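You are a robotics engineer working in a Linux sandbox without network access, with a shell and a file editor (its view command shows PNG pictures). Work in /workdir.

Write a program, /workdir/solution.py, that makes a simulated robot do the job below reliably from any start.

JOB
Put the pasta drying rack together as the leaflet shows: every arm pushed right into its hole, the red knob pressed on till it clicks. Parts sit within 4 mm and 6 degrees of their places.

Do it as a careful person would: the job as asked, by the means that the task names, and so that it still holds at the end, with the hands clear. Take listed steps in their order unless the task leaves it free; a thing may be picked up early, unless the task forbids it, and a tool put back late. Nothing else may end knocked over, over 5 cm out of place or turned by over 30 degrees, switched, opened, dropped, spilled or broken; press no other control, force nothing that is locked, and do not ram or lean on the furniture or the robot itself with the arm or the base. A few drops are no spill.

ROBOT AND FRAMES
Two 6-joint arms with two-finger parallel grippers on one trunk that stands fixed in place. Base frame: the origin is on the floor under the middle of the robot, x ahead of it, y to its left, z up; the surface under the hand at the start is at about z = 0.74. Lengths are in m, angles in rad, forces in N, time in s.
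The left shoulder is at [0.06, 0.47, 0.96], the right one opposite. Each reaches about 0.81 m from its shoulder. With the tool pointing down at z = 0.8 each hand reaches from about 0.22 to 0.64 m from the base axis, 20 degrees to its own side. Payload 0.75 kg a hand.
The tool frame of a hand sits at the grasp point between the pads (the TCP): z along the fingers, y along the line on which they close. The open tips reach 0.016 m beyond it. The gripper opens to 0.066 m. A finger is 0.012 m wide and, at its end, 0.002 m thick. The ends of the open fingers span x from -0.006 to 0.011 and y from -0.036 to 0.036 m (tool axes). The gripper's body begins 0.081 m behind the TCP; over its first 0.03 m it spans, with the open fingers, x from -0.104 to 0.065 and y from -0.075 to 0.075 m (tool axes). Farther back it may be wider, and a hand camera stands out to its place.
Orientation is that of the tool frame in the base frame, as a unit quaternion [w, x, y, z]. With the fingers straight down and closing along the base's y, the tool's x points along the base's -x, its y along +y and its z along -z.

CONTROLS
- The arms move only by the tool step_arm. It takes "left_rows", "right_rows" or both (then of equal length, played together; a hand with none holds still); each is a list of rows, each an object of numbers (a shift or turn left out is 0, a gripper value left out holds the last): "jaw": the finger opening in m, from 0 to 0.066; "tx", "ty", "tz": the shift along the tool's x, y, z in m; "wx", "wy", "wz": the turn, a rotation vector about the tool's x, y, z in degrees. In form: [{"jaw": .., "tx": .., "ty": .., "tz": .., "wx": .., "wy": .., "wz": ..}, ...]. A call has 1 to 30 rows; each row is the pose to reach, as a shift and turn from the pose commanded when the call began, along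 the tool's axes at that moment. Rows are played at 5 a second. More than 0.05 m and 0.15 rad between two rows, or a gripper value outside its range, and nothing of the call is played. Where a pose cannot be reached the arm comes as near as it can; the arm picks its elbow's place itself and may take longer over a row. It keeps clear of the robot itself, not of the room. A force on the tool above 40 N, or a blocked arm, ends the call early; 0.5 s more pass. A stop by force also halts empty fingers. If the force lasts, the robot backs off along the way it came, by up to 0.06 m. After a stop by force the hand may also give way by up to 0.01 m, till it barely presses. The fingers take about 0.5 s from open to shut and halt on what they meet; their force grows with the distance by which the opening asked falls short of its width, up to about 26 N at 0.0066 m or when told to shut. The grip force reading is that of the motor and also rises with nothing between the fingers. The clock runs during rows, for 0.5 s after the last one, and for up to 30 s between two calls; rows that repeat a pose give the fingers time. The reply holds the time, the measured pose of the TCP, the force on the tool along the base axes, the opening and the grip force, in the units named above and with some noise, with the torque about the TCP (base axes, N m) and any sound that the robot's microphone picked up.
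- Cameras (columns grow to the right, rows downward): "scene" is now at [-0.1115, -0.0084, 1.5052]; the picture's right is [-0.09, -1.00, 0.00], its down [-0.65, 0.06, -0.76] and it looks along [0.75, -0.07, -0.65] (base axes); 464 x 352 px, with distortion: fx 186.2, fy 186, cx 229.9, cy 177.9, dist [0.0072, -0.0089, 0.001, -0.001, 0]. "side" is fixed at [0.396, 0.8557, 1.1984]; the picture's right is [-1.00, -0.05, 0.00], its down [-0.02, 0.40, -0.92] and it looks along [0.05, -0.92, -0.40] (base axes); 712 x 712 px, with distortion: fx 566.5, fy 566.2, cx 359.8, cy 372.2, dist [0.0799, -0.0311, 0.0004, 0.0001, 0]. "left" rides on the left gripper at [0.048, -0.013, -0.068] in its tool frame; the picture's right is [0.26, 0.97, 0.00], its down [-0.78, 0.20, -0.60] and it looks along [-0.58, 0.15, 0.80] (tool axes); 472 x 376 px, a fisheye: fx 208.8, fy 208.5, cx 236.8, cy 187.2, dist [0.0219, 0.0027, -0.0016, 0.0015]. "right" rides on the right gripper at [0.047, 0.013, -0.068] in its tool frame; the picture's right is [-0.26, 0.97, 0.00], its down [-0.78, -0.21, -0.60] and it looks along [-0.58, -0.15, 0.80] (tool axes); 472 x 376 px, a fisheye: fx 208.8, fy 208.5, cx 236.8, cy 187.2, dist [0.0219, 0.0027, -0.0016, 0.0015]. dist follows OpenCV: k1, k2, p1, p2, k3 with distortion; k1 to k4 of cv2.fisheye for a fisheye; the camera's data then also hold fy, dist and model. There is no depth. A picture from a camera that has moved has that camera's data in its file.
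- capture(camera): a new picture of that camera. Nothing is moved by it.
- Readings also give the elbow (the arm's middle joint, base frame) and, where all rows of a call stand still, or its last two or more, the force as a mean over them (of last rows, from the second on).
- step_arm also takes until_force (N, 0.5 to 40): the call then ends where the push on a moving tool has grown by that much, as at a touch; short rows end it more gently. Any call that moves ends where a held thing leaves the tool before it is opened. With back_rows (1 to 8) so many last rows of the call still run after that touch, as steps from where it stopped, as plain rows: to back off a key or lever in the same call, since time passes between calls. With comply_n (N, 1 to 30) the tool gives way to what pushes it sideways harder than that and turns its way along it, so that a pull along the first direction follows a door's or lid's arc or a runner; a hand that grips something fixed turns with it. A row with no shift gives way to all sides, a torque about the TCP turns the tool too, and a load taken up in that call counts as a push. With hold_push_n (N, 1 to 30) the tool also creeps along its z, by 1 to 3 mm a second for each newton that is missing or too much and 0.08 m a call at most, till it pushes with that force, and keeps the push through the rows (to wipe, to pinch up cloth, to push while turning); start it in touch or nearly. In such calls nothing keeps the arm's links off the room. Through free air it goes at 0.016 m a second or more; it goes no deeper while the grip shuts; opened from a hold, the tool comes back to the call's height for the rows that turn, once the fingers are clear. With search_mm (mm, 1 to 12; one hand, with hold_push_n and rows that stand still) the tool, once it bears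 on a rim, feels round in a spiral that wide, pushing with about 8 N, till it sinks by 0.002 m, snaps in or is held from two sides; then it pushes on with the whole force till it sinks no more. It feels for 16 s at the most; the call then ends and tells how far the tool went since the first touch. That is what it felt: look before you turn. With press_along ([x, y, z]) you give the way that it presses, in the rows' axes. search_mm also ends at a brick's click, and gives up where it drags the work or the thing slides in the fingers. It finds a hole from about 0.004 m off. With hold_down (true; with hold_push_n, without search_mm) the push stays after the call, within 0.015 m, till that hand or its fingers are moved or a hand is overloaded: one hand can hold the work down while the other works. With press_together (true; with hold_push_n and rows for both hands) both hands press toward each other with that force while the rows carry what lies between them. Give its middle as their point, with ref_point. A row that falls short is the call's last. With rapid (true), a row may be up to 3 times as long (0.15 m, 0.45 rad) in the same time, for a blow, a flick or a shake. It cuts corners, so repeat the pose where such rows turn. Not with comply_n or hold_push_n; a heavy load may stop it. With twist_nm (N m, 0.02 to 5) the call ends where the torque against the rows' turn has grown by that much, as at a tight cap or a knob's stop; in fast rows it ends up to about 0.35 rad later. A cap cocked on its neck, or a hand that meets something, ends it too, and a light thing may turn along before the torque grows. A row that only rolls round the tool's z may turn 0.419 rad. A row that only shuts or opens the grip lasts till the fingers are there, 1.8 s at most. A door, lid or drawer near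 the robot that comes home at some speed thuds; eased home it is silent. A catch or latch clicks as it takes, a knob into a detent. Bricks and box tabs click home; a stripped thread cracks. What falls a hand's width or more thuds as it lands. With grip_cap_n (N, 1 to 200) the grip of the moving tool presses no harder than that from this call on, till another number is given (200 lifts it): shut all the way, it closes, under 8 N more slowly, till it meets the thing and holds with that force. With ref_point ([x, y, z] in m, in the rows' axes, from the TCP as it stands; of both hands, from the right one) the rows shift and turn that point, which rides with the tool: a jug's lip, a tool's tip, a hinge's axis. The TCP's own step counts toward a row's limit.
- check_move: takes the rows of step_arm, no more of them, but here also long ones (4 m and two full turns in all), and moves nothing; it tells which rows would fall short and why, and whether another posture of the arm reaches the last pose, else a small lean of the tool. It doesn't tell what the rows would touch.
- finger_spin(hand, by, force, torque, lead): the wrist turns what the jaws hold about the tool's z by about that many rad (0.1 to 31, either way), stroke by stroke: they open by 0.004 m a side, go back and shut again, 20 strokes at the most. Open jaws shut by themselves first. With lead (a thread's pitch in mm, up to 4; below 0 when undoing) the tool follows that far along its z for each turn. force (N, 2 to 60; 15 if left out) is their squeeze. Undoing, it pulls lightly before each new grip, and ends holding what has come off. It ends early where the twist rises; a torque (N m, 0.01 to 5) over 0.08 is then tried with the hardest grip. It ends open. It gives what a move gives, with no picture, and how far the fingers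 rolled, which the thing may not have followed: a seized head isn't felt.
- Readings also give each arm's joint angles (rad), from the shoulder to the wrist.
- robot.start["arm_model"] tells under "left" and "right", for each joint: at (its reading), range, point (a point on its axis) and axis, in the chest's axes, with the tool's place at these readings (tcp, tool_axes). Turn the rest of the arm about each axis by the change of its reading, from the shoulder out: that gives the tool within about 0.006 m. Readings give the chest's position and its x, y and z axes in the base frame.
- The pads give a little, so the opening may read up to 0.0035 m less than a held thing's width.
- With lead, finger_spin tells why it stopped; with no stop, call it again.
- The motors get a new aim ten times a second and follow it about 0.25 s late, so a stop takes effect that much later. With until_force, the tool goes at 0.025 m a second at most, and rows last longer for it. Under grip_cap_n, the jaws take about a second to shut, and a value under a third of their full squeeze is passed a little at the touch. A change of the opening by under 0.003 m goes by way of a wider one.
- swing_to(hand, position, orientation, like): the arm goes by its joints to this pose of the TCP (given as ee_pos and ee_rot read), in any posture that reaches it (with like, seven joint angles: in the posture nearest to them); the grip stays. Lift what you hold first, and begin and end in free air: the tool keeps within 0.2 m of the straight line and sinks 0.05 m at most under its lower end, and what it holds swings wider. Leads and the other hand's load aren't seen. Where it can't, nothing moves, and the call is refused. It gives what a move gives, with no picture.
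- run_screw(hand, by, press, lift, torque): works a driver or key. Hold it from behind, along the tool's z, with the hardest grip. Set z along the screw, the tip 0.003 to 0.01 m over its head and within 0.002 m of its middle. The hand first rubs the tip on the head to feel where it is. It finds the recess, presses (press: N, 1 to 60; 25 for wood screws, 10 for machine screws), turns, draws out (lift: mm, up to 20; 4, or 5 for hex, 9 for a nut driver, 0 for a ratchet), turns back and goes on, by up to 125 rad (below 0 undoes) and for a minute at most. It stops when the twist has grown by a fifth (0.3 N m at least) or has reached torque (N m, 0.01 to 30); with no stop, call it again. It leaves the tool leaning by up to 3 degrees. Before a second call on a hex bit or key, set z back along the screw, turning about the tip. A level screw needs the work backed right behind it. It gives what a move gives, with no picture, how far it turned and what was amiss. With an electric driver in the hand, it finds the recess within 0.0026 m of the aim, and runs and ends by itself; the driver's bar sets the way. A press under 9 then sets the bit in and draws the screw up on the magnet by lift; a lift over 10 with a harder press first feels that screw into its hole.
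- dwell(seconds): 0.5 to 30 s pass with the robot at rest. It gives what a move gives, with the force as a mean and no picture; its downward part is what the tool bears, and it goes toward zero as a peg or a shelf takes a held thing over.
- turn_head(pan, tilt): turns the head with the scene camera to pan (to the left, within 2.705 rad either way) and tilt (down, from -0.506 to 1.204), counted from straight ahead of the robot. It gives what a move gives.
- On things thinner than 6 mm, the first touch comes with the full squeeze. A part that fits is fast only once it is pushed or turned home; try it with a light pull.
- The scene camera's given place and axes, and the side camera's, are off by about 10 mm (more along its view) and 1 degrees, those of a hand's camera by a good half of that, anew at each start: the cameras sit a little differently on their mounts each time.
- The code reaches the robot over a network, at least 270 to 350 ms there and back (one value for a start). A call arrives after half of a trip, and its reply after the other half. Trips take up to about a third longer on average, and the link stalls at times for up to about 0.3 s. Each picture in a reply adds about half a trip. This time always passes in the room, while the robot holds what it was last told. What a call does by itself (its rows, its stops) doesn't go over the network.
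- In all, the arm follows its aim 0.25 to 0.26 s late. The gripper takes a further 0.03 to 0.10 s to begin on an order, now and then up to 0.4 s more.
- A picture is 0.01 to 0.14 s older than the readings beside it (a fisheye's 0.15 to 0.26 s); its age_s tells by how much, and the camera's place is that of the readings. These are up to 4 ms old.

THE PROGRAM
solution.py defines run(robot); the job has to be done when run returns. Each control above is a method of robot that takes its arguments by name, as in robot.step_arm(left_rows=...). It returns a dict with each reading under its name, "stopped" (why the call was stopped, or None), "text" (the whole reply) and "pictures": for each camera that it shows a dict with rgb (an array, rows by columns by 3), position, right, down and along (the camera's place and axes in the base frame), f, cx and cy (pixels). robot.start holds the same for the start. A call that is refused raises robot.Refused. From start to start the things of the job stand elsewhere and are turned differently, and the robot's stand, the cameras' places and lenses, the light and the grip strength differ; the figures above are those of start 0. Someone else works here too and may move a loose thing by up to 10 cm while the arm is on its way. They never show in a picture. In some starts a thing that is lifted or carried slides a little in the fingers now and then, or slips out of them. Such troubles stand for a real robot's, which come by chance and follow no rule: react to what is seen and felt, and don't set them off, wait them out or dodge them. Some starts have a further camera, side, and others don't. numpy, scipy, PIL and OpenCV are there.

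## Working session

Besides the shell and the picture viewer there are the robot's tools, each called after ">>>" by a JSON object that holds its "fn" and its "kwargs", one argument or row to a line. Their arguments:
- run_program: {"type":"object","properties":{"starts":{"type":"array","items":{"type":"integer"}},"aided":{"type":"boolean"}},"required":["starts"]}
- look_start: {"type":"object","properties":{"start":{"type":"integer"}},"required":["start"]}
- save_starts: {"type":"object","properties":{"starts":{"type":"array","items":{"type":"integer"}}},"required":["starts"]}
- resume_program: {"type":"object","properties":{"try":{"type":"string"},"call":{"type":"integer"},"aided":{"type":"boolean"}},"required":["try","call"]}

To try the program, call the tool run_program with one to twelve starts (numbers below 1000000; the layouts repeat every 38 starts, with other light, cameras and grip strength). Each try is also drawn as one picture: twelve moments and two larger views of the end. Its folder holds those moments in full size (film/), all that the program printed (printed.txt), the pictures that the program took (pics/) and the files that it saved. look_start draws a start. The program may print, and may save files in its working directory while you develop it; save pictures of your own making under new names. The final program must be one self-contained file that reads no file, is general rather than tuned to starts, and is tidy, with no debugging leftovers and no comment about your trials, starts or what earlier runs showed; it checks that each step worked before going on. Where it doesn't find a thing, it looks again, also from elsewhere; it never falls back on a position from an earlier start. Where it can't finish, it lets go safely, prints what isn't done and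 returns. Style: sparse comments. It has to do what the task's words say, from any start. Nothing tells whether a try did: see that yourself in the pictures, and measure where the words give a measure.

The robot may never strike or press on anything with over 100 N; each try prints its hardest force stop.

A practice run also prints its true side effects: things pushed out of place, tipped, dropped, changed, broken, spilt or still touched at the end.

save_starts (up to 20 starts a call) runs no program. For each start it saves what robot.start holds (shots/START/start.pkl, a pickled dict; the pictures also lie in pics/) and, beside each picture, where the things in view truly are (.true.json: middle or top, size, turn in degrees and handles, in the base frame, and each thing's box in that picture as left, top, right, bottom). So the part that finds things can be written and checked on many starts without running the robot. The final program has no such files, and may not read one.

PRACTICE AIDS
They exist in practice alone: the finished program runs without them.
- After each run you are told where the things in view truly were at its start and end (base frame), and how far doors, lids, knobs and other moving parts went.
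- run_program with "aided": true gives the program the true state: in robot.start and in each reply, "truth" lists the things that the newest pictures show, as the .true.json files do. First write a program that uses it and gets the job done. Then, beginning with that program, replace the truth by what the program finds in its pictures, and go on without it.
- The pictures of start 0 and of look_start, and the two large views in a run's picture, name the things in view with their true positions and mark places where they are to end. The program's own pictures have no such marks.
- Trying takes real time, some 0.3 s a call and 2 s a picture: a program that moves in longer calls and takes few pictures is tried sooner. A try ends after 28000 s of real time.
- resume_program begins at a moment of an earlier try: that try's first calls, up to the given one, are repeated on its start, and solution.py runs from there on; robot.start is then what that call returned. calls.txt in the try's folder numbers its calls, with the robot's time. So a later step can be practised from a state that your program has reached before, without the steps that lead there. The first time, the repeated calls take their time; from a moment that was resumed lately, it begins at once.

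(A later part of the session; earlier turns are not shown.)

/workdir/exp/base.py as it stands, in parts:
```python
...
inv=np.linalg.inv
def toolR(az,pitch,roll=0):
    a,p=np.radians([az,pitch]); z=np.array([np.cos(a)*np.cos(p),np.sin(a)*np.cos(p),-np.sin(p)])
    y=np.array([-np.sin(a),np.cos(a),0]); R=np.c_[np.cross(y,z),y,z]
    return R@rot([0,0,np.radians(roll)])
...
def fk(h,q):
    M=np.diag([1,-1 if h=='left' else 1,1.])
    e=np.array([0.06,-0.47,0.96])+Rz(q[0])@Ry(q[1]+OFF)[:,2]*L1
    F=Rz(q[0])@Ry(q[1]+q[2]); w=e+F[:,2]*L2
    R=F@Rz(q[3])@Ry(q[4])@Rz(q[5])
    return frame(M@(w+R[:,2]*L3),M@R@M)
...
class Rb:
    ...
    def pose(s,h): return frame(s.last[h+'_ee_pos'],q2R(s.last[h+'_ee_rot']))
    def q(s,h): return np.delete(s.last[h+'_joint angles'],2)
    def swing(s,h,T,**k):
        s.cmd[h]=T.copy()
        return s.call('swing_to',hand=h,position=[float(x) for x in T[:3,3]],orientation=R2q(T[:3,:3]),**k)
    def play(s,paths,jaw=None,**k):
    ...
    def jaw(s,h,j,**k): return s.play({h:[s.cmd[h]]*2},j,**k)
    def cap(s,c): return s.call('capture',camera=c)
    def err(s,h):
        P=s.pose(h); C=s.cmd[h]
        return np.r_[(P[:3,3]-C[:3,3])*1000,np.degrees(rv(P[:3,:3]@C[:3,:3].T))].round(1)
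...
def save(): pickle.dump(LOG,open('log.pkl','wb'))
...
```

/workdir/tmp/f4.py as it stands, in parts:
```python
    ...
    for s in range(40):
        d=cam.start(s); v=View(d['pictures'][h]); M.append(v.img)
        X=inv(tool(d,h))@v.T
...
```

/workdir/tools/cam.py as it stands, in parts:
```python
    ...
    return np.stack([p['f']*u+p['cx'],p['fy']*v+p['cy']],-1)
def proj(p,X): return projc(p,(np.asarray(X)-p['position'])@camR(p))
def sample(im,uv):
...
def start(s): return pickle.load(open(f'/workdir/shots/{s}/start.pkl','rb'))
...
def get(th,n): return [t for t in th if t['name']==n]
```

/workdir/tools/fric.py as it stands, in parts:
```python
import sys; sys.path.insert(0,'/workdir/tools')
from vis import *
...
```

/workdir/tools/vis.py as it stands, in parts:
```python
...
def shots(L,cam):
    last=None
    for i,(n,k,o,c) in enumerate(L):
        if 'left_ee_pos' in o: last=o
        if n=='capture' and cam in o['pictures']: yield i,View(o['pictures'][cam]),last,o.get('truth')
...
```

View /workdir/tmp/a.png

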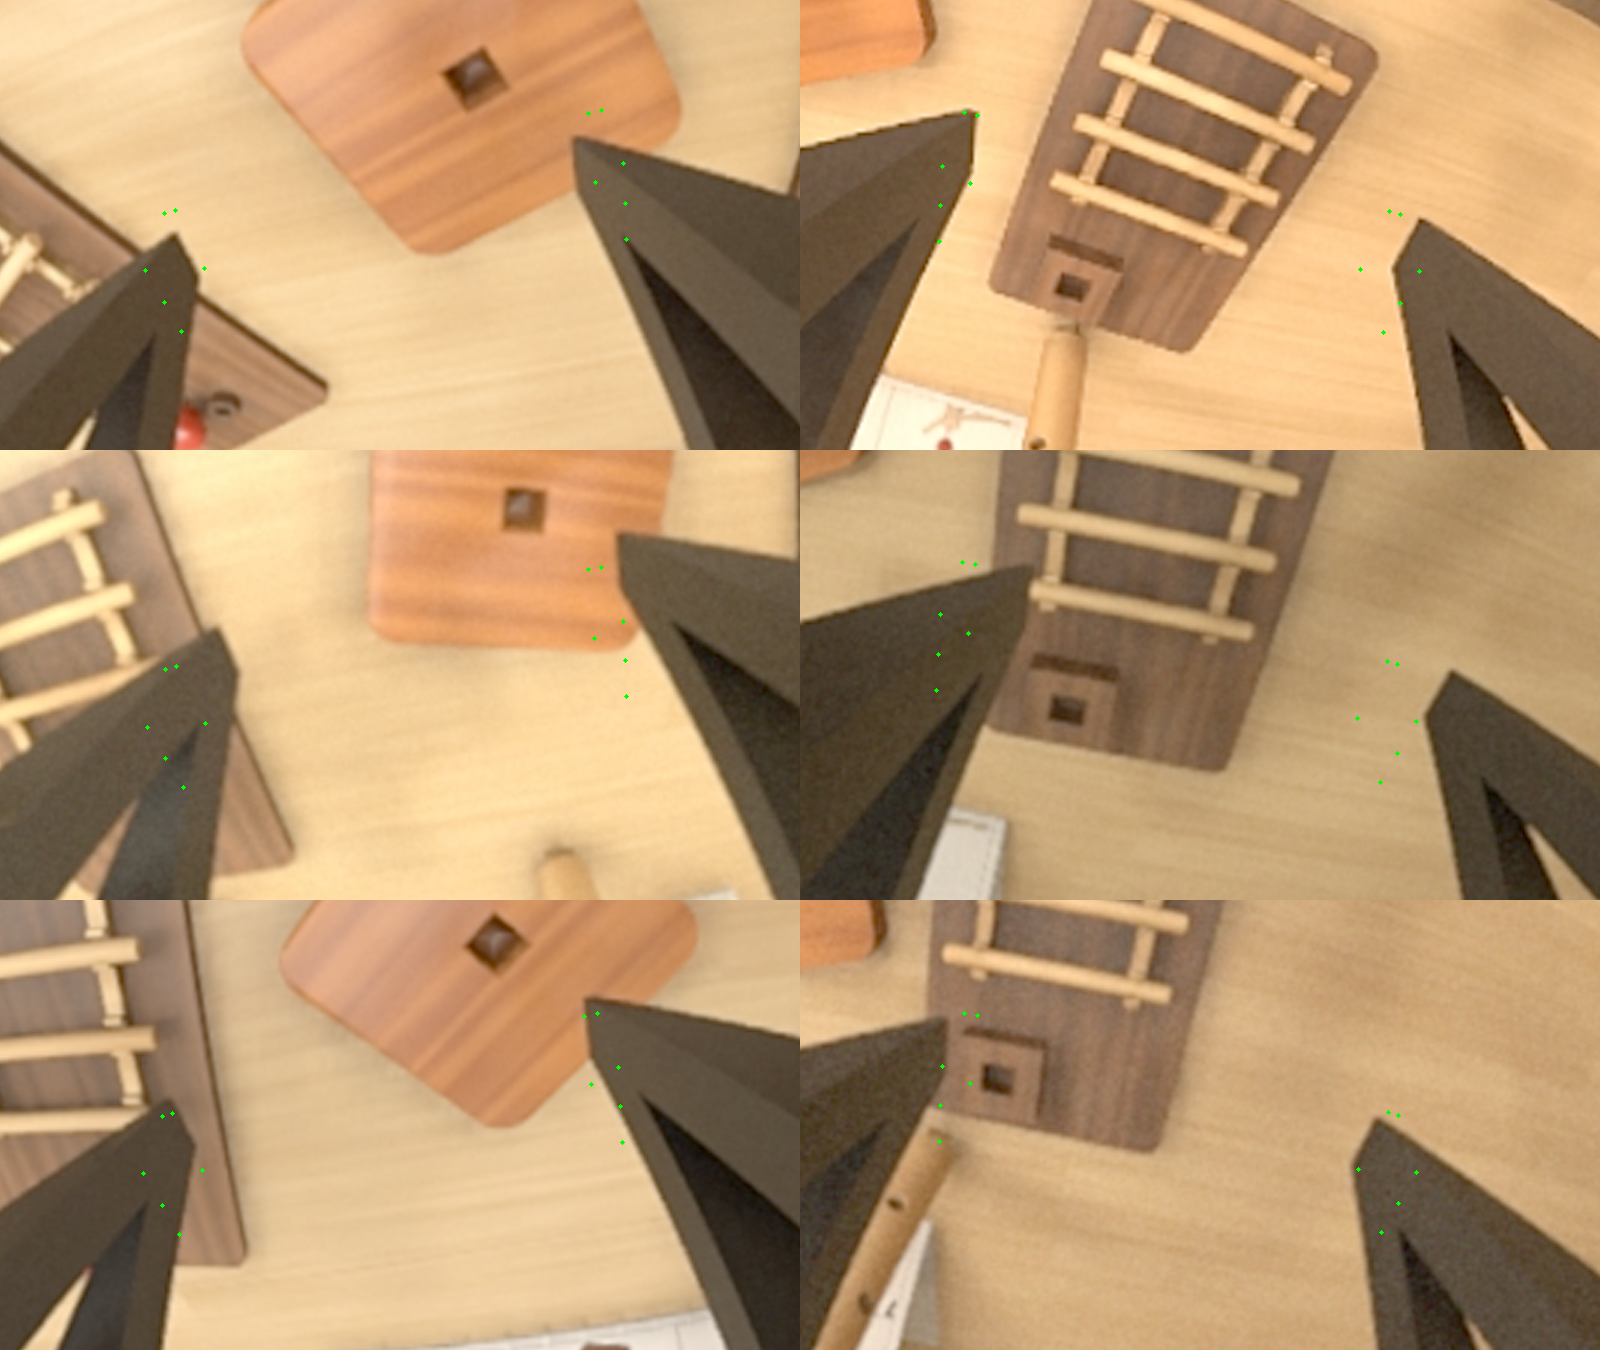

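```bash
mkdir -p /workdir/src; cd /workdir; cat > src/a_geo.py <<'E'
"""Puts the pasta drying rack together: post into foot, eight arms from the bottom up, knob on top."""
import itertools
from dataclasses import dataclass

import cv2
import numpy as np
from numpy.linalg import inv, norm
from scipy.spatial.transform import Rotation

X, Y, Z = np.eye(3)
DEG = np.pi / 180


# ---------------------------------------------------------------- poses

def unit(v):
    v = np.asarray(v, float)
    return v / (norm(v, axis=-1, keepdims=True) + 1e-12)


def rot(v):
    return Rotation.from_rotvec(v).as_matrix()


def rotvec(T):
    return Rotation.from_matrix(T[:3, :3]).as_rotvec()


def frame(p=(0, 0, 0), R=np.eye(3)):
    T = np.eye(4)
    T[:3, :3], T[:3, 3] = R, p
    return T


def turn(v):
    return frame(R=rot(v))


def apply(T, P):
    return np.asarray(P) @ T[:3, :3].T + T[:3, 3]


def twist(x):
    return frame(x[:3], rot(x[3:]))


def gap(A, B):
    """The shift and turn, in A's axes, that take A to B."""
    D = inv(A) @ B
    return np.r_[D[:3, 3], rotvec(D)]


def blend(A, B, share):
    return A @ twist(gap(A, B) * share)


def between(a, b):
    """The smallest rotation that takes direction a to b."""
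    axis = np.cross(a, b)
    return rot(unit(axis) * np.arctan2(norm(axis), np.dot(a, b)))


def heading(v):
    return np.arctan2(v[1], v[0])


def wrap(angle, period=2 * np.pi):
    return (angle + period / 2) % period - period / 2


def aim(azimuth, pitch, roll=0.0):
    """Tool axes: fingers toward azimuth, pitch below level; at roll 0 the camera is underneath."""
    return rot(Z * azimuth) @ rot(Y * (np.pi / 2 + pitch)) @ rot(Z * roll)


E
cat > src/b_vis.py <<'E'
# ---------------------------------------------------------------- pictures and edge fitting
# A shape maps the eye's place in a thing's frame to its visible edge points.
# Each point is a row: place, tangent, and the way to the brighter side (zero if not known).

def line(a, b, n, bright=(0, 0, 0)):
    a, b = np.asarray(a, float), np.asarray(b, float)
    P = a + np.outer((np.arange(n) + 0.5) / n, b - a)
    return np.c_[P, np.tile(np.r_[unit(b - a), bright], (n, 1))]


def arc(r, z, middle, half, n, bright=0):
    t = middle + half * ((2 * np.arange(n) + 1) / n - 1)
    out = np.c_[np.cos(t), np.sin(t), 0 * t]
    return np.c_[r * out + z * Z, np.cross(Z, out), bright * out]


def flanks(eye, r, z0, z1, n, bright=0):
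    half = np.arccos(min(r / norm(eye[:2]), 1))
    outs = [rot(Z * (heading(eye) + s * half)) @ X for s in (1, -1)]
    return np.vstack([line(r * o + z0 * Z, r * o + z1 * Z, n, bright * o) for o in outs])


def moved(T, E):
    return np.c_[apply(T, E[:, :3]), E[:, 3:6] @ T[:3, :3].T, E[:, 6:] @ T[:3, :3].T]


def spread(shift, angle, pivot=(0, 0, 0)):
    """Covariance of a pose, in its own axes, that may shift and may turn about pivot."""
    A = np.eye(6)
    A[:3, 3:] = np.cross(np.asarray(pivot, float), np.eye(3)).T
    return A @ np.diag(np.r_[np.ones(3) * shift, np.ones(3) * angle] ** 2) @ A.T


@dataclass
class Fit:
    pose: np.ndarray
    info: np.ndarray
    share: float
    score: float


class View:
    def __init__(self, picture, pose=None):
        self.rgb = picture["rgb"].astype(np.float32)
        u, _, v = np.linalg.svd(np.c_[picture["right"], picture["down"], picture["along"]])
        self.pose = frame(picture["position"], u @ v) if pose is None else pose
        self.fisheye = picture["model"] == "fisheye"
        self.dist = [float(k) for k in picture["dist"]]
        self.focal = np.float32([picture["f"], picture["fy"]])
        self.centre = np.float32([picture["cx"], picture["cy"]])
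        rows, cols = np.indices(self.rgb.shape[:2])
        self.free = np.ones(rows.shape, np.float32)
        if self.fisheye:
            self.free[np.hypot(cols - self.centre[0], rows - self.centre[1]) > 228] = 0
        self.level = np.percentile(self.rgb[self.free > 0].mean(1), 75) / 170
        self.maps = {}

    def lens(self, P):
        x, y, z, k = P[..., 0], P[..., 1], P[..., 2], self.dist
        if self.fisheye:
            r = np.sqrt(x * x + y * y) + 1e-9
            t = np.arctan2(r, z)
            s = np.minimum(t * t, 2.5)
            g = t * (1 + s * (k[0] + s * (k[1] + s * (k[2] + s * k[3])))) / r
            u, v = x * g, y * g
        else:
            x, y = x / np.maximum(z, 1e-3), y / np.maximum(z, 1e-3)
            s = np.minimum(x * x + y * y, 2.5)
            g = 1 + s * (k[0] + s * (k[1] + s * k[4]))
            u = x * g + 2 * k[2] * x * y + k[3] * (s + 2 * x * x)
            v = y * g + 2 * k[3] * x * y + k[2] * (s + 2 * y * y)
        return np.stack([u, v], -1) * self.focal + self.centre

    def project(self, P):
        return self.lens(apply(inv(self.pose), P))

    def eye(self, T):
        return apply(inv(T), self.pose[:3, 3])

    def sample(self, uv, image=None):
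        image = self.rgb if image is None else image
        flat = uv.reshape(-1, 2).astype(np.float32)
        grid = np.resize(flat, (len(flat) // 1024 + 1, 1024, 2))
        out = cv2.remap(image, grid, None, cv2.INTER_LINEAR).reshape((-1,) + image.shape[2:])
        return out[:len(flat)].reshape(uv.shape[:-1] + image.shape[2:])

    def hide(self, P, margin=2):
        """Leaves out the part of the picture that the convex body with points P covers."""
        hull = cv2.convexHull(np.clip(self.project(P), -2000, 2000).astype(np.int32))
        cv2.fillConvexPoly(self.free, hull, 0)
        cv2.polylines(self.free, [hull], True, 0, 2 * margin + 1)
        self.maps = {}

    def linearise(self, T, E):
        """Pixels of the edge points, their normals and polarity, and how they move with T."""
        M = inv(self.pose) @ T
        P = apply(M, E[:, :3])
        uv = self.lens(P)
        G = np.stack([self.lens(P + 1e-5 * M[:3, i]) - uv for i in range(3)], -1) / 1e-5
        normal = unit(np.einsum("nij,nj->ni", G, E[:, 3:6]))[:, ::-1] * [-1, 1]
        g = np.einsum("ni,nij->nj", normal, G)
        return uv, normal, np.sign((g * E[:, 6:]).sum(1)), np.c_[g, np.cross(E[:, :3], g)]

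    def probe(self, uv, normal, polarity, reach):
        """Offset and weight of the likeliest edge along each normal."""
        s = np.arange(-reach - 1, reach + 1.01, 0.5)
        at = uv[:, None] + s[:, None] * normal[:, None]
        along = (normal[:, ::-1] * [-1, 1])[:, None]
        profile = sum(self.sample(at + k * along) for k in (-1.2, 0, 1.2)) / 3
        step = (profile[:, 2:] - profile[:, :-2]) / self.level
        free = self.sample(at, self.free) > 0.99
        g = norm(step, axis=2) * (step.sum(2) * polarity[:, None] >= 0)
        peak = (g[:, 1:-1] >= g[:, 2:]) & (g[:, 1:-1] > g[:, :-2]) & free[:, :-4] & free[:, 4:]
        rank = peak * np.sqrt(g[:, 1:-1]) * np.exp(-(s[2:-2] / reach) ** 2)
        n, i = np.arange(len(uv)), rank.argmax(1)
        a, b, c = g[n, i], g[n, i + 1], g[n, i + 2]
        weight = (rank.max(1) > 0) * np.clip((b - 2.5) / 8, 0, 1)
        offset = s[i + 2] + 0.25 * (a - c) / np.minimum(a - 2 * b + c, -1e-6)
        return np.where(weight > 0, offset, 0), weight, free[:, len(s) // 2 - 2:len(s) // 2 + 3].all(1)

    def refine(self, shape, T, cov, reaches=(5, 3, 2, 2), prior=None):
        prior, stiff = T if prior is None else prior, inv(cov) * 0.5
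        for reach in reaches:
            uv, normal, polarity, J = self.linearise(T, shape(self.eye(T)))
            offset, weight, seen = self.probe(uv, normal, polarity, reach)
            pull, dx = stiff @ gap(T, prior), np.zeros(6)
            for width in reach * np.array([0.8, 0.5, 0.35, 0.3]):
                w = weight / (1 + ((J @ dx - offset) / width) ** 2) ** 2
                info = J.T @ (J * w[:, None]) + stiff
                dx = np.linalg.solve(info, J.T @ (w * offset) + pull)
            T = T @ twist(dx)
        hits = (np.sqrt(weight) * np.exp(-((J @ dx - offset) / 0.8) ** 2))[seen].sum()
        x = gap(prior, T)
        return Fit(T, info, hits / max(seen.sum(), 0.3 * len(seen)), hits - 0.3 * seen.sum() - x @ stiff @ x)

    def edge_maps(self, slack):
        """Edge strength within slack pixels, for 16 directions with a polarity and 16 without."""
        if slack not in self.maps:
            soft = cv2.GaussianBlur(self.rgb, (0, 0), 0.8) / (8 * self.level)
            gx, gy = cv2.Sobel(soft, -1, 1, 0), cv2.Sobel(soft, -1, 0, 1)
            steps = [gx * float(np.cos(a)) + gy * float(np.sin(a)) for a in np.arange(8) * np.pi / 8]
            sizes = [np.sqrt(cv2.transform(s * s, np.ones((1, 3)))) for s in steps]
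            free = cv2.erode(self.free, np.ones((3, 3)))
            plain = [np.maximum(sizes[k] - sizes[k - 4], 0) * free for k in range(8)]
            plain = [m / (m + 6) for m in plain]
            signed = [plain[k % 8] * ((cv2.transform(steps[k % 8], np.ones((1, 3))) > 0) == (k < 8)) for k in range(16)]
            disc = cv2.getStructuringElement(cv2.MORPH_ELLIPSE, (2 * slack + 1,) * 2)
            maps = [cv2.GaussianBlur(cv2.dilate(m, disc), (0, 0), 0.5 + 0.5 * slack) for m in signed + plain]
            maps = [(m - 0.5 * cv2.blur(m, (41, 41)) - 0.1) * free for m in maps]
            self.maps[slack] = np.pad(np.stack(maps + maps[16:]), ((0, 0), (1, 1), (1, 1)))
        return self.maps[slack]

    def rate(self, T, E, x, slack):
        """How well the edges E match at each of the poses T @ twist(x)."""
        M, maps = inv(self.pose) @ T, self.edge_maps(slack)
        R = np.float32(M[:3, :3] @ rot(x[:, 3:])).transpose(0, 2, 1)
        t = np.float32(apply(M, x[:, :3]))[:, None]
        uv = self.lens(np.float32(E[:, :3]) @ R + t)
        d = self.lens(np.float32(E[:, :3] + 1e-3 * E[:, 3:6]) @ R + t) - uv
        polarity = self.linearise(T, E)[2]
        way = np.rint(np.arctan2(d[..., 0], -d[..., 1]) * (8 / np.pi)).astype(np.int32)
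        way = (way + 8 * (polarity < 0)) % 16 + 16 * (polarity == 0)
        col, row = (np.clip(uv[..., i] + 1.5, 0, maps.shape[2 - i] - 1).astype(np.int32) for i in (0, 1))
        return maps[way, row, col].mean(1)

    def search(self, shape, T, cov, count=12000):
        """Fits of the shape anywhere within cov of T, the best first."""
        rng, root = np.random.default_rng(0), np.linalg.cholesky(cov)
        E = shape(self.eye(T))
        E = E[::len(E) // 60 + 1]
        J = self.linearise(T, E)[3] @ root
        metric = J.T @ J / len(J)
        x = rng.standard_normal((count, 6)) * 1.3
        for slack, keep in ((5, 150), (5, 100), (3, 60), (3, 40), (2, 20), (1, 6)):
            x = x[np.argsort(0.002 * (x * x).sum(1) - self.rate(T, E, x @ root.T, slack))]
            best = []
            while len(x) and len(best) < keep:
                best.append(x[0])
                x = x[(((x - x[0]) @ metric) * (x - x[0])).sum(1) > 4]
            jitter = np.linalg.cholesky(inv(metric * 3 / slack ** 2 + np.eye(6) * 2))
            x = np.vstack([best, np.repeat(best, 3000 // keep, 0) + rng.standard_normal((len(best) * (3000 // keep), 6)) @ jitter.T])
        fits = [self.refine(shape, T @ twist(root @ b), cov, (4, 3, 2, 2), T) for b in best]
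        return sorted(fits, key=lambda f: -f.score)


E
cat > tools/dv.py <<'E'
import sys,glob,pickle,json,time
sys.path.insert(0,'/workdir/tools')
for f in sorted(glob.glob('/workdir/src/[a-y]_*.py')): exec(compile(open(f).read(),f,'exec'))
np.set_printoptions(precision=4, suppress=True, linewidth=170)
import cam
def q2R(q): return Rotation.from_quat([q[1],q[2],q[3],q[0]]).as_matrix()
def tool(o,h): return frame(o[h+'_ee_pos'],q2R(o[h+'_ee_rot']))
def load(run): return pickle.load(open(glob.glob(f'/workdir/runs/{run}*/log.pkl')[0],'rb'))
def shots(L,c):
    last=None
    for i,l in enumerate(L):
        n,o=l[0],l[2]
        if 'left_ee_pos' in o: last=o
        if n=='capture' and c in o['pictures']: yield i,o['pictures'][c],last,o.get('truth')
def draw(v,items,sc=2,gamma=1):
    im=cv2.resize((255*(v.rgb[...,::-1]/255)**gamma*(0.7+0.3*v.free[...,None])).astype(np.uint8),None,fx=sc,fy=sc,interpolation=cv2.INTER_CUBIC)
    for (shape,T),c in zip(items,[(255,0,0),(0,255,0),(255,255,0),(255,0,255),(0,0,255)]*9):
        for u in v.project(apply(T,shape(v.eye(T))[:,:3])): cv2.circle(im,tuple(int(a) for a in np.clip((u+0.5)*sc,-1e4,1e4)),1,c,-1)
    return im
def crop(im,c,half,sc):
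    c=np.clip((np.array(c)+.5)*sc,0,[im.shape[1],im.shape[0]]).astype(int); return cv2.copyMakeBorder(im,half,half,half,half,0)[c[1]:c[1]+2*half,c[0]:c[0]+2*half]
def sheet(ims,cols,out='/workdir/tmp/a.png',labels=None):
    h=max(i.shape[0] for i in ims); w=max(i.shape[1] for i in ims); S=np.zeros(((len(ims)+cols-1)//cols*h,cols*w,3),np.uint8)
    for k,im in enumerate(ims):
        im=im.copy()
        if labels: cv2.putText(im,str(labels[k]),(3,14),0,0.5,(0,255,0),1)
        S[k//cols*h:k//cols*h+im.shape[0],k%cols*w:k%cols*w+im.shape[1]]=im
    cv2.imwrite(out,S)
def bundle(items,mk,g0,gs,iters=6,scale=None,reaches=(2,2)):
    # items: [view,T,cov,prior,arg]; mk(g,arg)->shape ; shared parameters g
    g=np.array(g0,float); gs=np.array(gs,float); n=len(g)
    for it in range(iters):
        Hs=np.diag(gs**-2.); bs=(g0-g)/gs**2; sh=[]
        for I in items:
            v,T,cov,prior,arg=I; f=v.refine(mk(g,arg),T,cov,reaches,prior); I[1]=T=f.pose; sh.append(f.share); eye=v.eye(T)
            E=mk(g,arg)(eye); uv,nr,pol,J=v.linearise(T,E); off,w,seen=v.probe(uv,nr,pol,2); w=w/(1+(off/0.7)**2)**2
            try: Jg=np.stack([((mk(g+np.eye(n)[i]*1e-6,arg)(eye)[:,:3]-E[:,:3])*J[:,:3]).sum(1)/1e-6 for i in range(n)],1)
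            except ValueError: continue
            A=np.c_[Jg,J]; H=A.T@(A*w[:,None]); b=A.T@(w*off); H[n:,n:]+=inv(cov)*.5; b[n:]+=inv(cov)*.5@gap(T,prior)
            K=H[:n,n:]@inv(H[n:,n:]); Hs+=H[:n,:n]-K@H[n:,:n]; bs+=b[:n]-K@b[n:]
        g=g+np.linalg.solve(Hs,bs); print(it,'share %.3f'%np.mean(sh),(g*(1000 if scale is None else np.array(scale))).round(2))
    print('sd',(np.sqrt(np.diag(inv(Hs)))*0.3*(1000 if scale is None else np.array(scale))).round(2))
    return g
E
cat > tmp/g1.py <<'E'
exec(open('/workdir/tools/dv.py').read())
def mk(g,w):
    hx,th,ox,oy,ix,dz,dy=g
    def shape(eye):
        E=[]
        for s in (1,-1):
            m=np.array([1,s,1]); y=w/2+dy; z=0.016+dz
            a,b,c=np.array([hx,y,z]),np.array([-hx,y,z]),np.array([hx,y+th,z])
            E+=[line((a-X*.001)*m,(b+X*.001)*m,10,Z),line((b+[-ix*.05,0,-.0015])*m,(b+[-ix,0,-0.03])*m,14,-X),line((c+[ox*.05,oy*.05,-.0015])*m,(c+[ox,oy,-0.03])*m,14,X)]
        return np.vstack(E)
    return shape
g0=np.array([0.005,0.001,0.006,0.006,0.006,0,0]); items=[];ims=[]
t=time.time()
for s in range(40):
    d=cam.start(s)
    for h in ('left','right'):
        v=View(d['pictures'][h]); T=tool(d,h); cov=spread(0.005,0.012,v.eye(T))
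        f=v.search(mk(g0,0.066),T,cov,4000)[0]; items.append([v,f.pose,cov,T,0.066]); v.maps={}
        print('%.2f'%f.share,end=' ')
print(time.time()-t)
g=bundle(items,mk,g0,[.002,.001,.005,.005,.005,1e-5,1e-5],8,reaches=(3,2))
G=np.array([gap(I[3]@frame(I[0].eye(I[3])),I[1]@frame(I[0].eye(I[3]))) for I in items])
print(G[0::2].mean(0),G[1::2].mean(0),G.std(0))
sheet([draw(I[0],[(mk(g,0.066),I[1])],3,0.6)[300:750,330:1130] for I in items[:6]],2)
E
python3 tmp/g1.py
```

```text
0.64 0.63 0.71 0.69 0.58 0.71 0.65 0.65 0.65 0.68 0.74 0.63 0.70 0.65 0.69 0.75 0.68 0.67 0.73 0.68 0.76 0.68 0.62 0.70 0.62 0.67 0.63 0.65 0.67 0.66 0.73 0.69 0.70 0.74 0.76 0.62 0.75 0.63 0.69 0.68 0.65 0.58 0.65 0.71 0.68 0.65 0.72 0.65 0.67 0.62 0.65 0.71 0.66 0.71 0.67 0.61 0.70 0.64 0.68 0.77 0.63 0.67 0.64 0.67 0.70 0.68 0.66 0.68 0.72 0.75 0.65 0.76 0.65 0.63 0.60 0.62 0.71 0.66 0.67 0.64 22.84108304977417
0 share 0.675 [ 5.16  0.42  7.15  6.31  5.31  0.   -0.  ]
1 share 0.847 [ 5.33 -0.79  7.56  7.93  4.83  0.   -0.  ]
2 share 0.900 [ 5.37 -1.24  7.54  8.49  4.91  0.   -0.  ]
3 share 0.904 [ 5.36 -1.32  7.53  8.6   5.02  0.   -0.  ]
4 share 0.904 [ 5.35 -1.35  7.53  8.64  5.1   0.   -0.  ]
5 share 0.904 [ 5.34 -1.36  7.52  8.67  5.14  0.   -0.  ]
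6 share 0.904 [ 5.34 -1.35  7.51  8.7   5.16  0.   -0.  ]
7 share 0.903 [ 5.33 -1.34  7.52  8.68  5.18  0.   -0.  ]
sd [0.02 0.12 0.05 0.15 0.03 0.   0.  ]
[ 0.0035 -0.0015  0.0016 -0.0133  0.0014 -0.0009] [0.0036 0.0016 0.0025 0.0165 0.0035 0.0008] [0.0042 0.0036 0.0057 0.0166 0.0082 0.0055]
```

View /workdir/tmp/a.png

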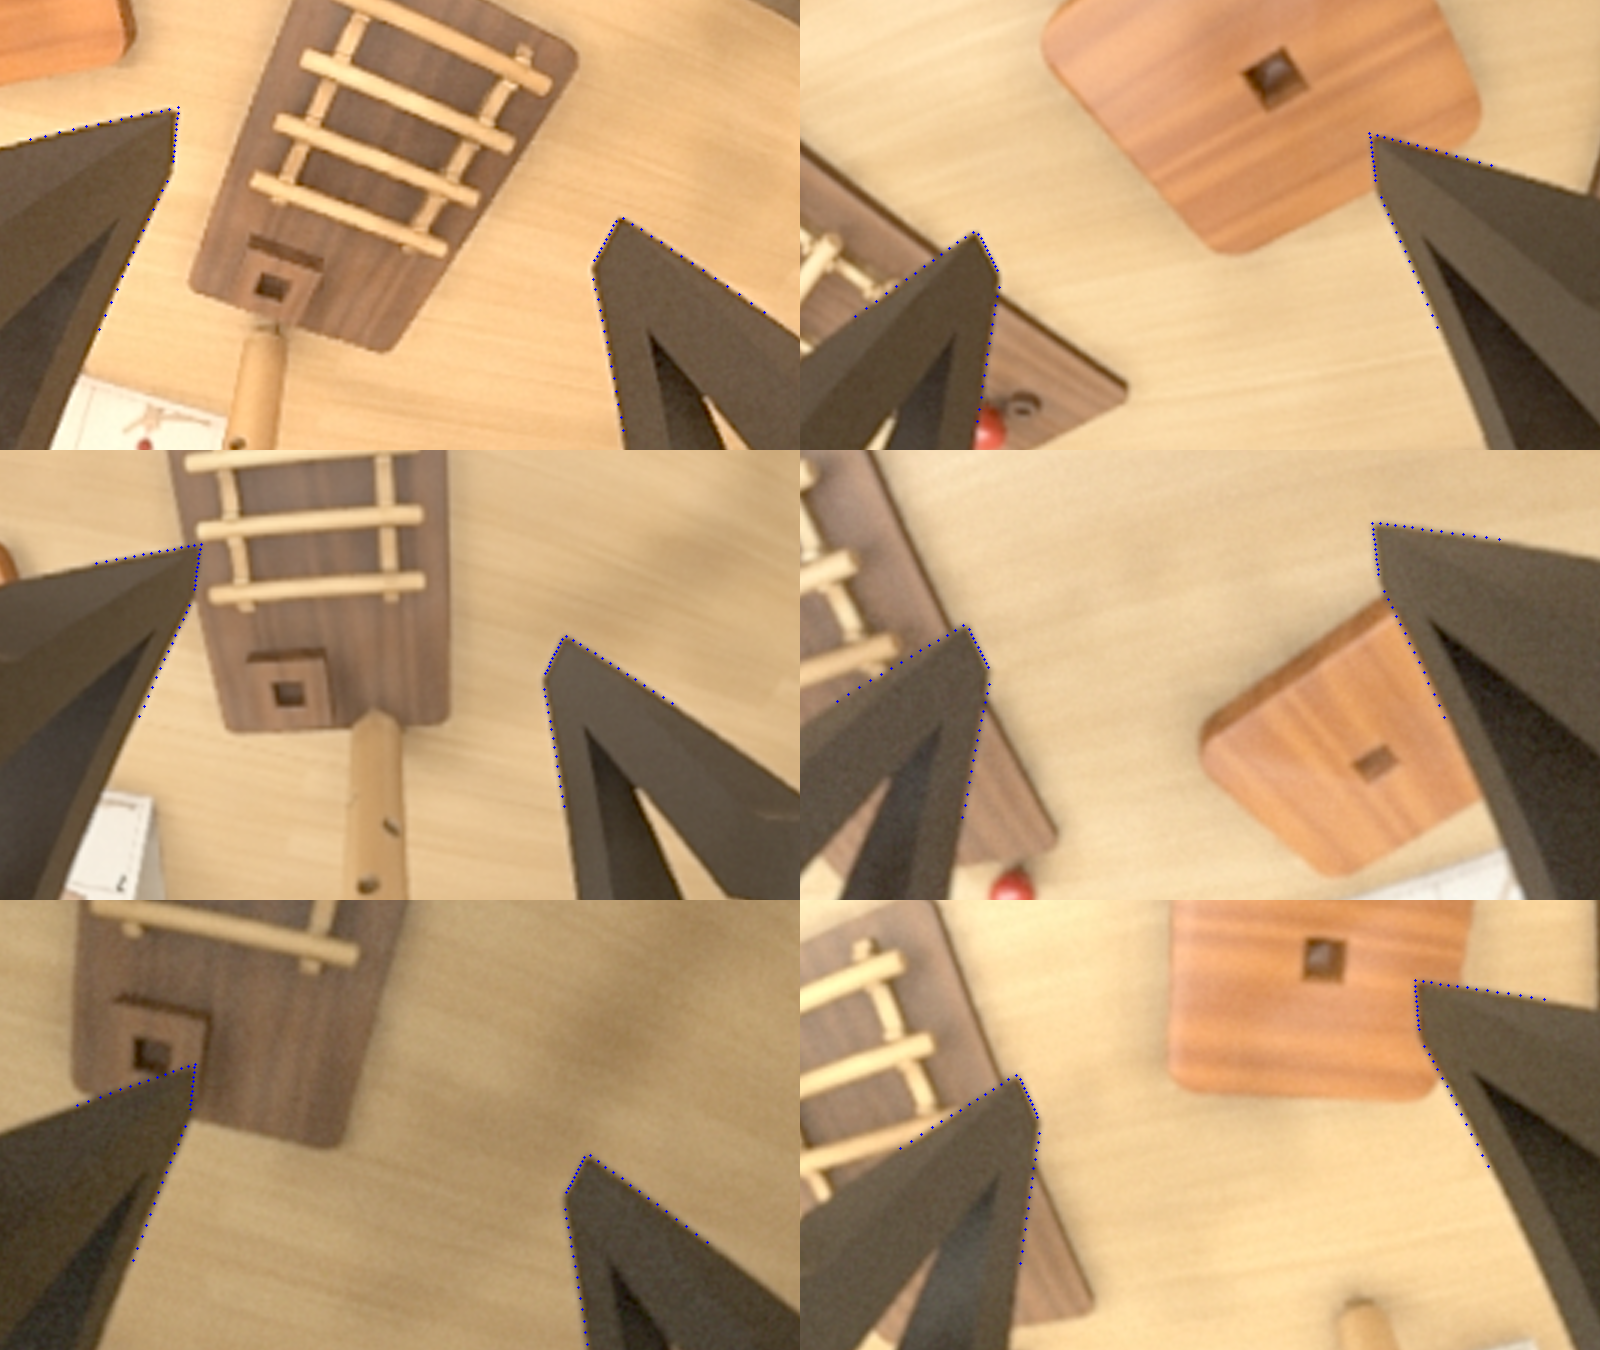

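```bash
cd /workdir; cat > tmp/g2.py <<'E'
exec(open('/workdir/tools/dv.py').read())
def slab(eye,a,b,r,h,bev,bb,crease):
    E=[]
    for k in range(4):
        R=turn(Z*k*np.pi/2); p,q=(a,b) if k%2==0 else (b,a)
        E.append(moved(R,line([p,r-q,0],[p,q-r,0],10,X))); E.append(moved(R@frame([p-r,q-r,0]),arc(r,0,np.pi/4,np.pi/4,4,1)))
    E=np.vstack(E); out=E[:,6:].copy(); face=(unit(eye-E[:,:3])*out).sum(1)
    top=E[face<-0.05].copy(); top[:,2]-=bev; low=E[face>0.1].copy(); low[:,2]-=h-bb
    cr=E[face>0.3].copy(); cr[:,:3]-=crease*(cr[:,6:]+Z); cr[:,6:]*=-1
    return np.vstack([top,low,cr])
def mk(g,arg):
    def shape(eye):
        S=[moved(turn(Z*k*np.pi/2),line([g[0]+(g[5] if (turn(Z*k*np.pi/2)[:3,0]@eye)>0 else 0),-.009,0],[g[0]+(g[5] if (turn(Z*k*np.pi/2)[:3,0]@eye)>0 else 0),.009,0],6,X)) for k in range(4)]
        return np.vstack([slab(eye,0.08,0.08,g[1],0.026,g[2],g[3],g[4])]+S)
    return shape
def mkf(g,w):
    hx,th,ox,oy,ix,dz,dy=g
    def shape(eye):
        E=[]
        for s in (1,-1):
            m=np.array([1,s,1]); y=w/2+dy; z=0.016+dz
            a,b,c=np.array([hx,y,z]),np.array([-hx,y,z]),np.array([hx,y+th,z])
            E+=[line((a-X*.001)*m,(b+X*.001)*m,10,Z),line((b+[-ix*.05,0,-.0015])*m,(b+[-ix,0,-0.03])*m,14,-X),line((c+[ox*.05,oy*.05,-.0015])*m,(c+[ox,oy,-0.03])*m,14,X)]
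        return np.vstack(E)
    return shape
gf=np.array([5.33,-1.34,7.52,8.68,5.18,0,0])/1000
def hidef(v,T,w):
    for s in (1,-1):
        P=np.array([[.0053,0,.016],[-.0053,0,.016],[-.021,0,-.075],[.0265,.0235,-.07],[-.02,.04,-.075]])+[0,w/2,0]
        P=np.array([a+(b-a)*t for a in P for b in P for t in (0,.25,.5)]); v.hide(apply(T,P*[1,s,1]))
def handview(p,o,h,cal={}):
    v=View(p); T=tool(o,h); w=o[h+'_width']
    f=v.search(mkf(gf,w),T,spread(0.005,0.012,v.eye(T)),3000)[0]; hidef(v,f.pose,w); return v
if __name__=='__main__':
    g0=np.array([0.0115,0.02,0.0005,0.0005,0.0005,0]); items=[]
    for run,h,F in (('005','left',frame([0.412,0.001,0.766],rot(Z*110*DEG))),('004','right',frame([0.412,0.001,0.766],rot(Z*110*DEG))),('010','right',frame([0.433,0.023,0.766],rot(Z*-39*DEG)))):
        for i,p,o,t in list(shots(load(run),h))[::(2 if run=='005' else 1)]:
            if run=='004' and i!=5 or run=='010' and i>17: continue
            v=handview(p,o,h); cov=spread(0.01,0.05,v.eye(F)); t0=time.time()
            fs=v.search(mk(g0,0),F,cov); f=fs[0]; print(run,i,['%.2f'%a.share for a in fs],'%.1f s'%(time.time()-t0),gap(F,f.pose)); v.maps={}
            if f.share>0.5: items.append([v,f.pose,cov,F,0])
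    g=bundle(items,mk,g0,[.002]*6,6)
    sheet([draw(I[0],[(mk(g,0),I[1])],2)[:500] for I in items[:1]+items[-7:-6]+items[-4::3]],2)
    sheet([crop(draw(I[0],[(mk(g,0),I[1])],8),I[0].project(I[1][:3,3]),200,8) for I in items[-8:]],4,'tmp/b.png')
E
python3 tmp/g2.py
```

```text
005 4 ['0.76', '0.76', '0.76', '0.76', '0.75', '0.75'] 0.4 s [ 0.0012  0.0012  0.006   0.0069  0.0108 -0.027 ]
005 17 ['0.78', '0.78', '0.78', '0.77', '0.52', '0.52'] 0.4 s [ 0.0013  0.0013  0.006   0.0051  0.01   -0.0263]
005 24 ['0.78', '0.78', '0.77', '0.77', '0.77', '0.77'] 0.4 s [ 0.0009  0.001   0.0055  0.0066  0.0104 -0.0265]
005 36 ['0.76', '0.76', '0.76', '0.76', '0.75', '0.55'] 0.4 s [ 0.0011  0.001   0.0057  0.0049  0.01   -0.0265]
005 43 ['0.78', '0.77', '0.77', '0.77', '0.77', '0.50'] 0.4 s [ 0.001   0.0015  0.0059  0.0032  0.0116 -0.0261]
005 55 ['0.74', '0.74', '0.74', '0.74', '0.74', '0.50'] 0.5 s [ 0.0012  0.0013  0.0059  0.0029  0.012  -0.0252]
005 62 ['0.77', '0.77', '0.77', '0.76', '0.76', '0.51'] 0.4 s [ 0.0011  0.001   0.0061  0.0046  0.0117 -0.0246]
005 66 ['0.78', '0.78', '0.78', '0.78', '0.77', '0.76'] 0.4 s [ 0.0011  0.0015  0.0059  0.0019  0.009  -0.0257]
005 72 ['0.74', '0.73', '0.73', '0.72', '0.72', '0.61'] 0.5 s [ 0.001   0.001   0.0061  0.0077  0.0054 -0.0302]
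005 78 ['0.72', '0.72', '0.72', '0.71', '0.71', '0.64'] 0.4 s [ 0.0022  0.0001  0.0063 -0.0032  0.0173 -0.0189]
005 82 ['0.76', '0.76', '0.77', '0.76', '0.76', '0.57'] 0.4 s [ 0.0015  0.0017  0.0048 -0.0031  0.0085 -0.023 ]
005 88 ['0.77', '0.77', '0.77', '0.77', '0.76', '0.57'] 0.4 s [ 0.0011 -0.0013  0.0047  0.0033 -0.0068 -0.0262]
005 92 ['0.80', '0.79', '0.79', '0.79', '0.74', '0.72'] 0.4 s [ 0.0052 -0.001   0.0026  0.0017 -0.0126 -0.0225]
005 96 ['0.87', '0.87', '0.81', '0.81', '0.80', '0.69'] 0.4 s [ 0.0034 -0.0023  0.0042  0.0171 -0.0064 -0.0269]
010 16 ['0.75', '0.75', '0.75', '0.75', '0.75', '0.74'] 0.5 s [ 0.0034 -0.0089 -0.0043 -0.0208  0.041  -0.0246]
0 share 0.767 [12.01 20.21  0.29  1.59  0.09 -0.47]
1 share 0.821 [12.37 20.29  0.18  1.91  0.08 -0.83]
2 share 0.855 [12.57 20.32  0.09  1.97  0.16 -1.05]
3 share 0.864 [12.66 20.34  0.05  1.96  0.19 -1.14]
4 share 0.868 [12.7  20.35  0.03  1.95  0.19 -1.18]
5 share 0.868 [12.72 20.35  0.03  1.95  0.2  -1.19]
sd [0.07 0.11 0.17 0.19 0.4  0.1 ]
```

View /workdir/tmp/a.png

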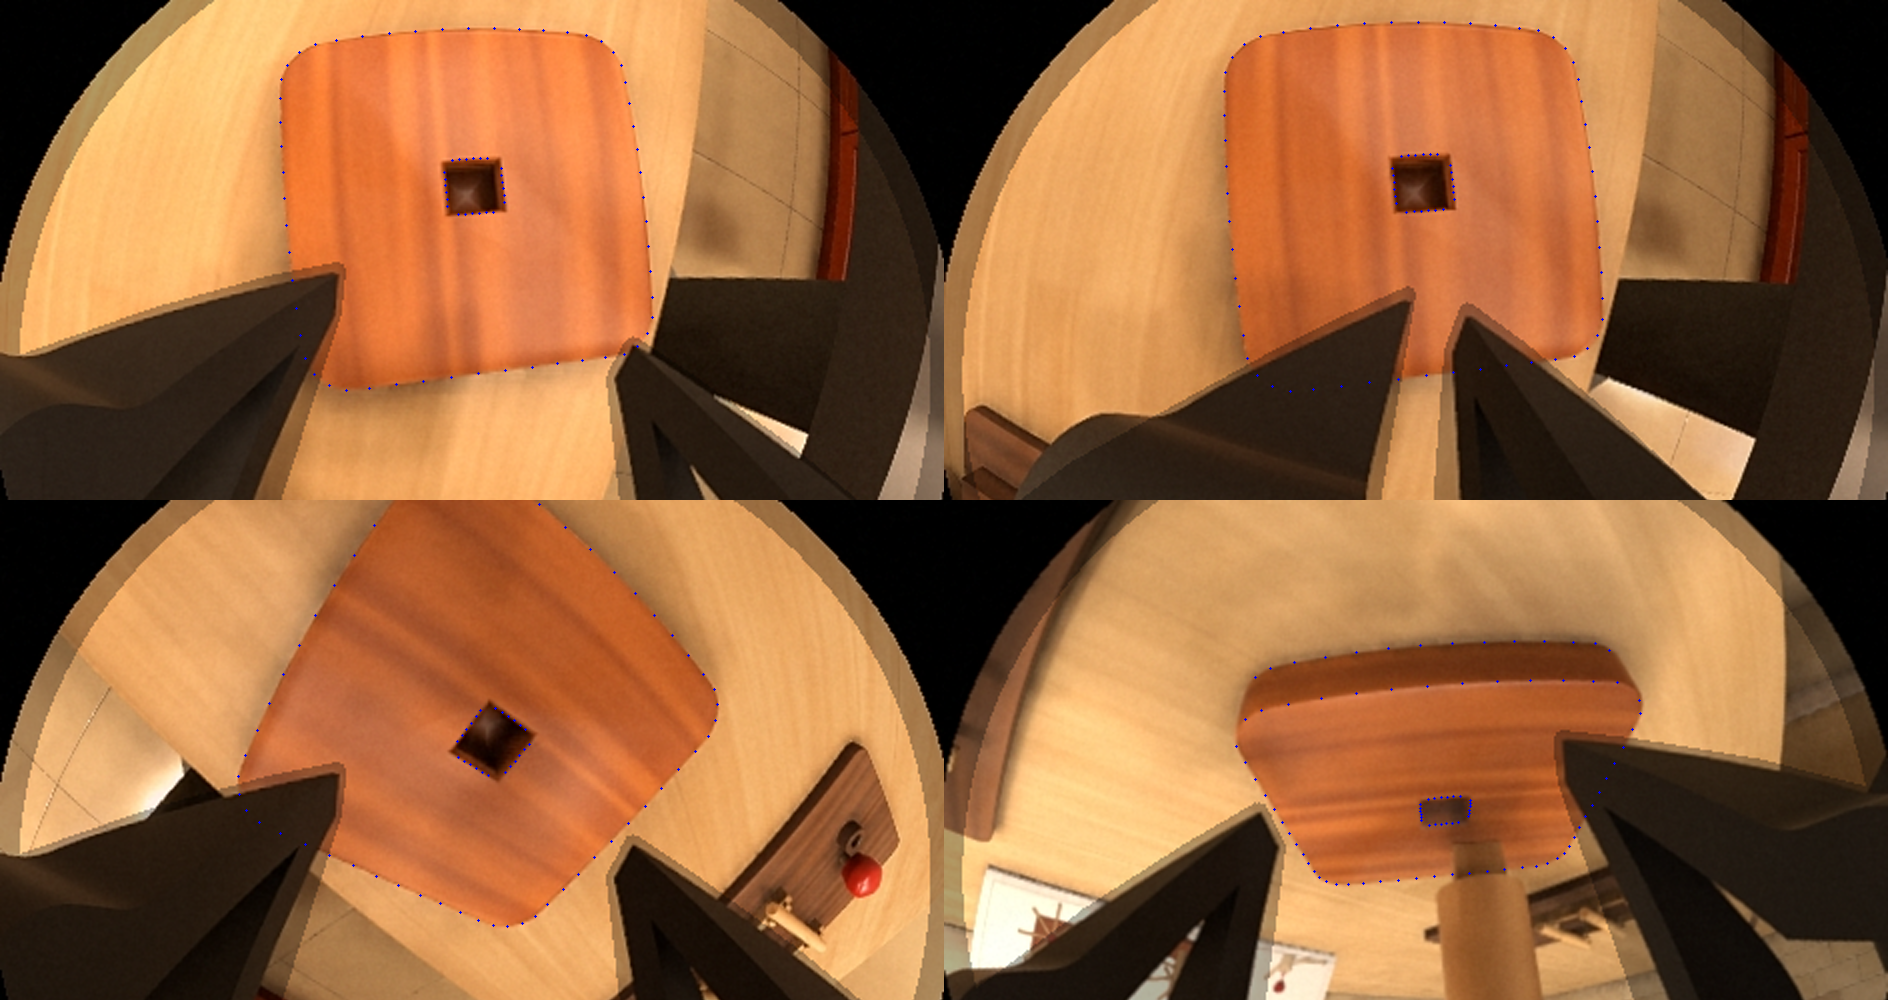

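View /workdir/tmp/b.png

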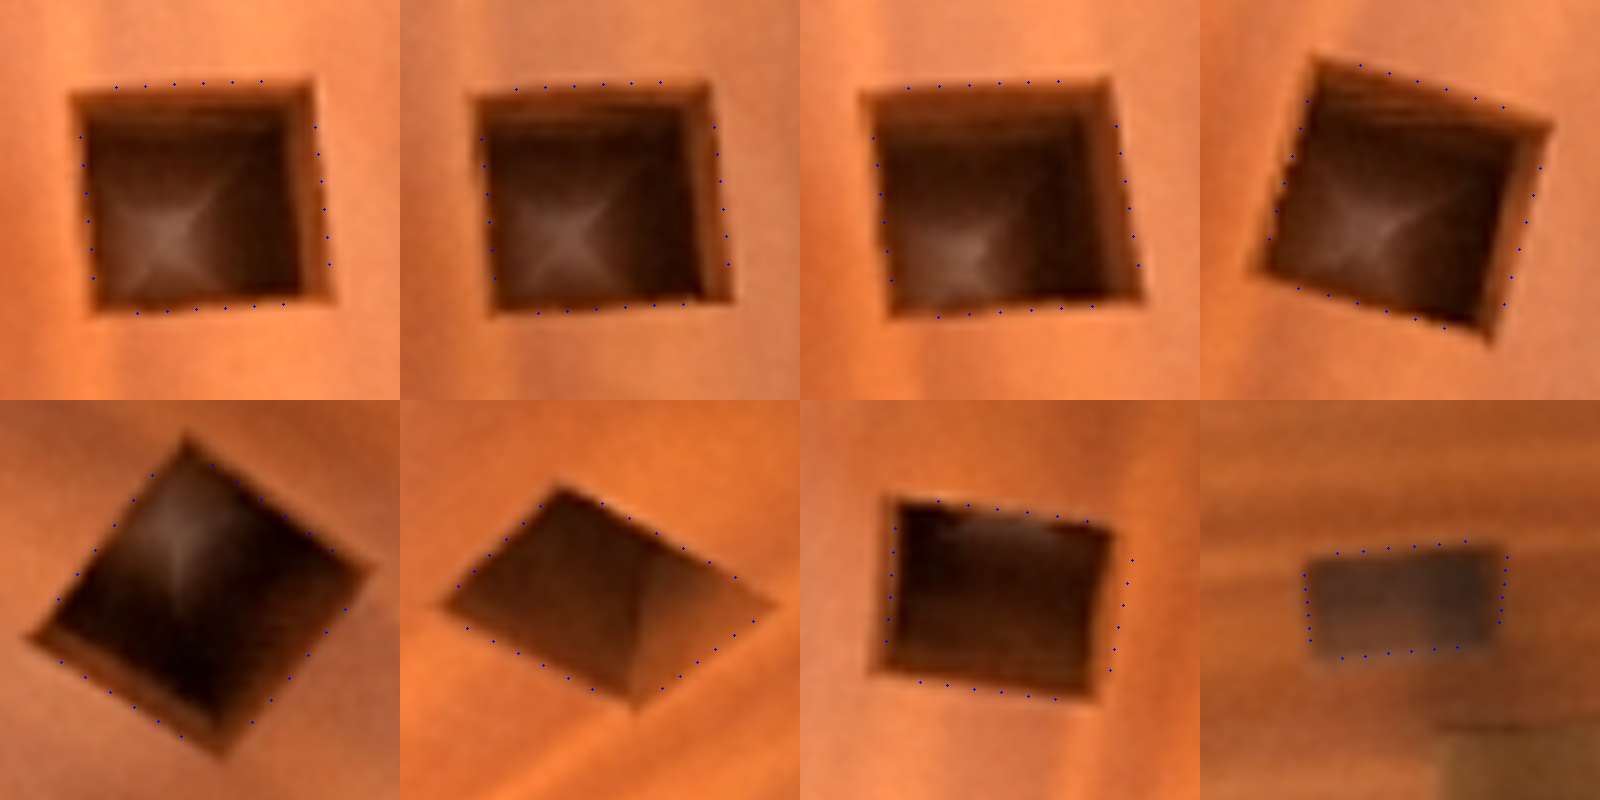

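```bash
cd /workdir; cat > exp/e9.py <<'E'
def run(robot):
    b=Rb(robot); h='left'
    p=robot.start['pictures']['side']; C=np.array(p['position']); al=np.array(p['along']); print(C,al)
    b.swing('right',frame([0.35,-0.3,1.15],toolR(0,50)))
    for j in (0.066,0.04,0.012,0.0):
        b.jaw('right',j); b.cap('right')
    b.jaw('right',0.066)
    P=np.array([0.42,0.33,0.97])
    for az,pi,ro in ((0,90,0),(-90,90,0),(90,90,0),(0,45,0),(0,45,90),(-45,90,0)):
        b.swing(h,frame(P,toolR(az,pi,ro))); b.cap('side'); b.cap('scene')
    b.swing(h,frame([0.35,0.3,1.15],toolR(0,50)))
    for j in (0.066,0.04,0.012,0.0):
        b.jaw(h,j); b.cap(h)
    # crossing the wrist singularity by rows
    for qa,qb in (([0.3,0.1,1.7,0.5,0.6,-0.5],[0.4,0.1,1.7,-0.5,-0.6,1.5]),([0.3,0.1,1.7,1.5,0.3,-2.5],[0.4,0.1,1.7,-1.0,-0.3,2.5])):
        qa,qb=np.array(qa),np.array(qb); t=b.last['t']
        b.swing(h,fk(h,qa),like=[float(x) for x in np.insert(qa,2,0)]); print('swing',b.last['t']-t,b.q(h)); t=b.last['t']
        b.play({h:[fk(h,qa+(qb-qa)*i/29) for i in range(1,30)]}); print('rows',b.last['t']-t,b.q(h),b.err(h))
    save()
E
cat exp/base.py exp/e9.py > solution.py
```

```text
(no output)
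```

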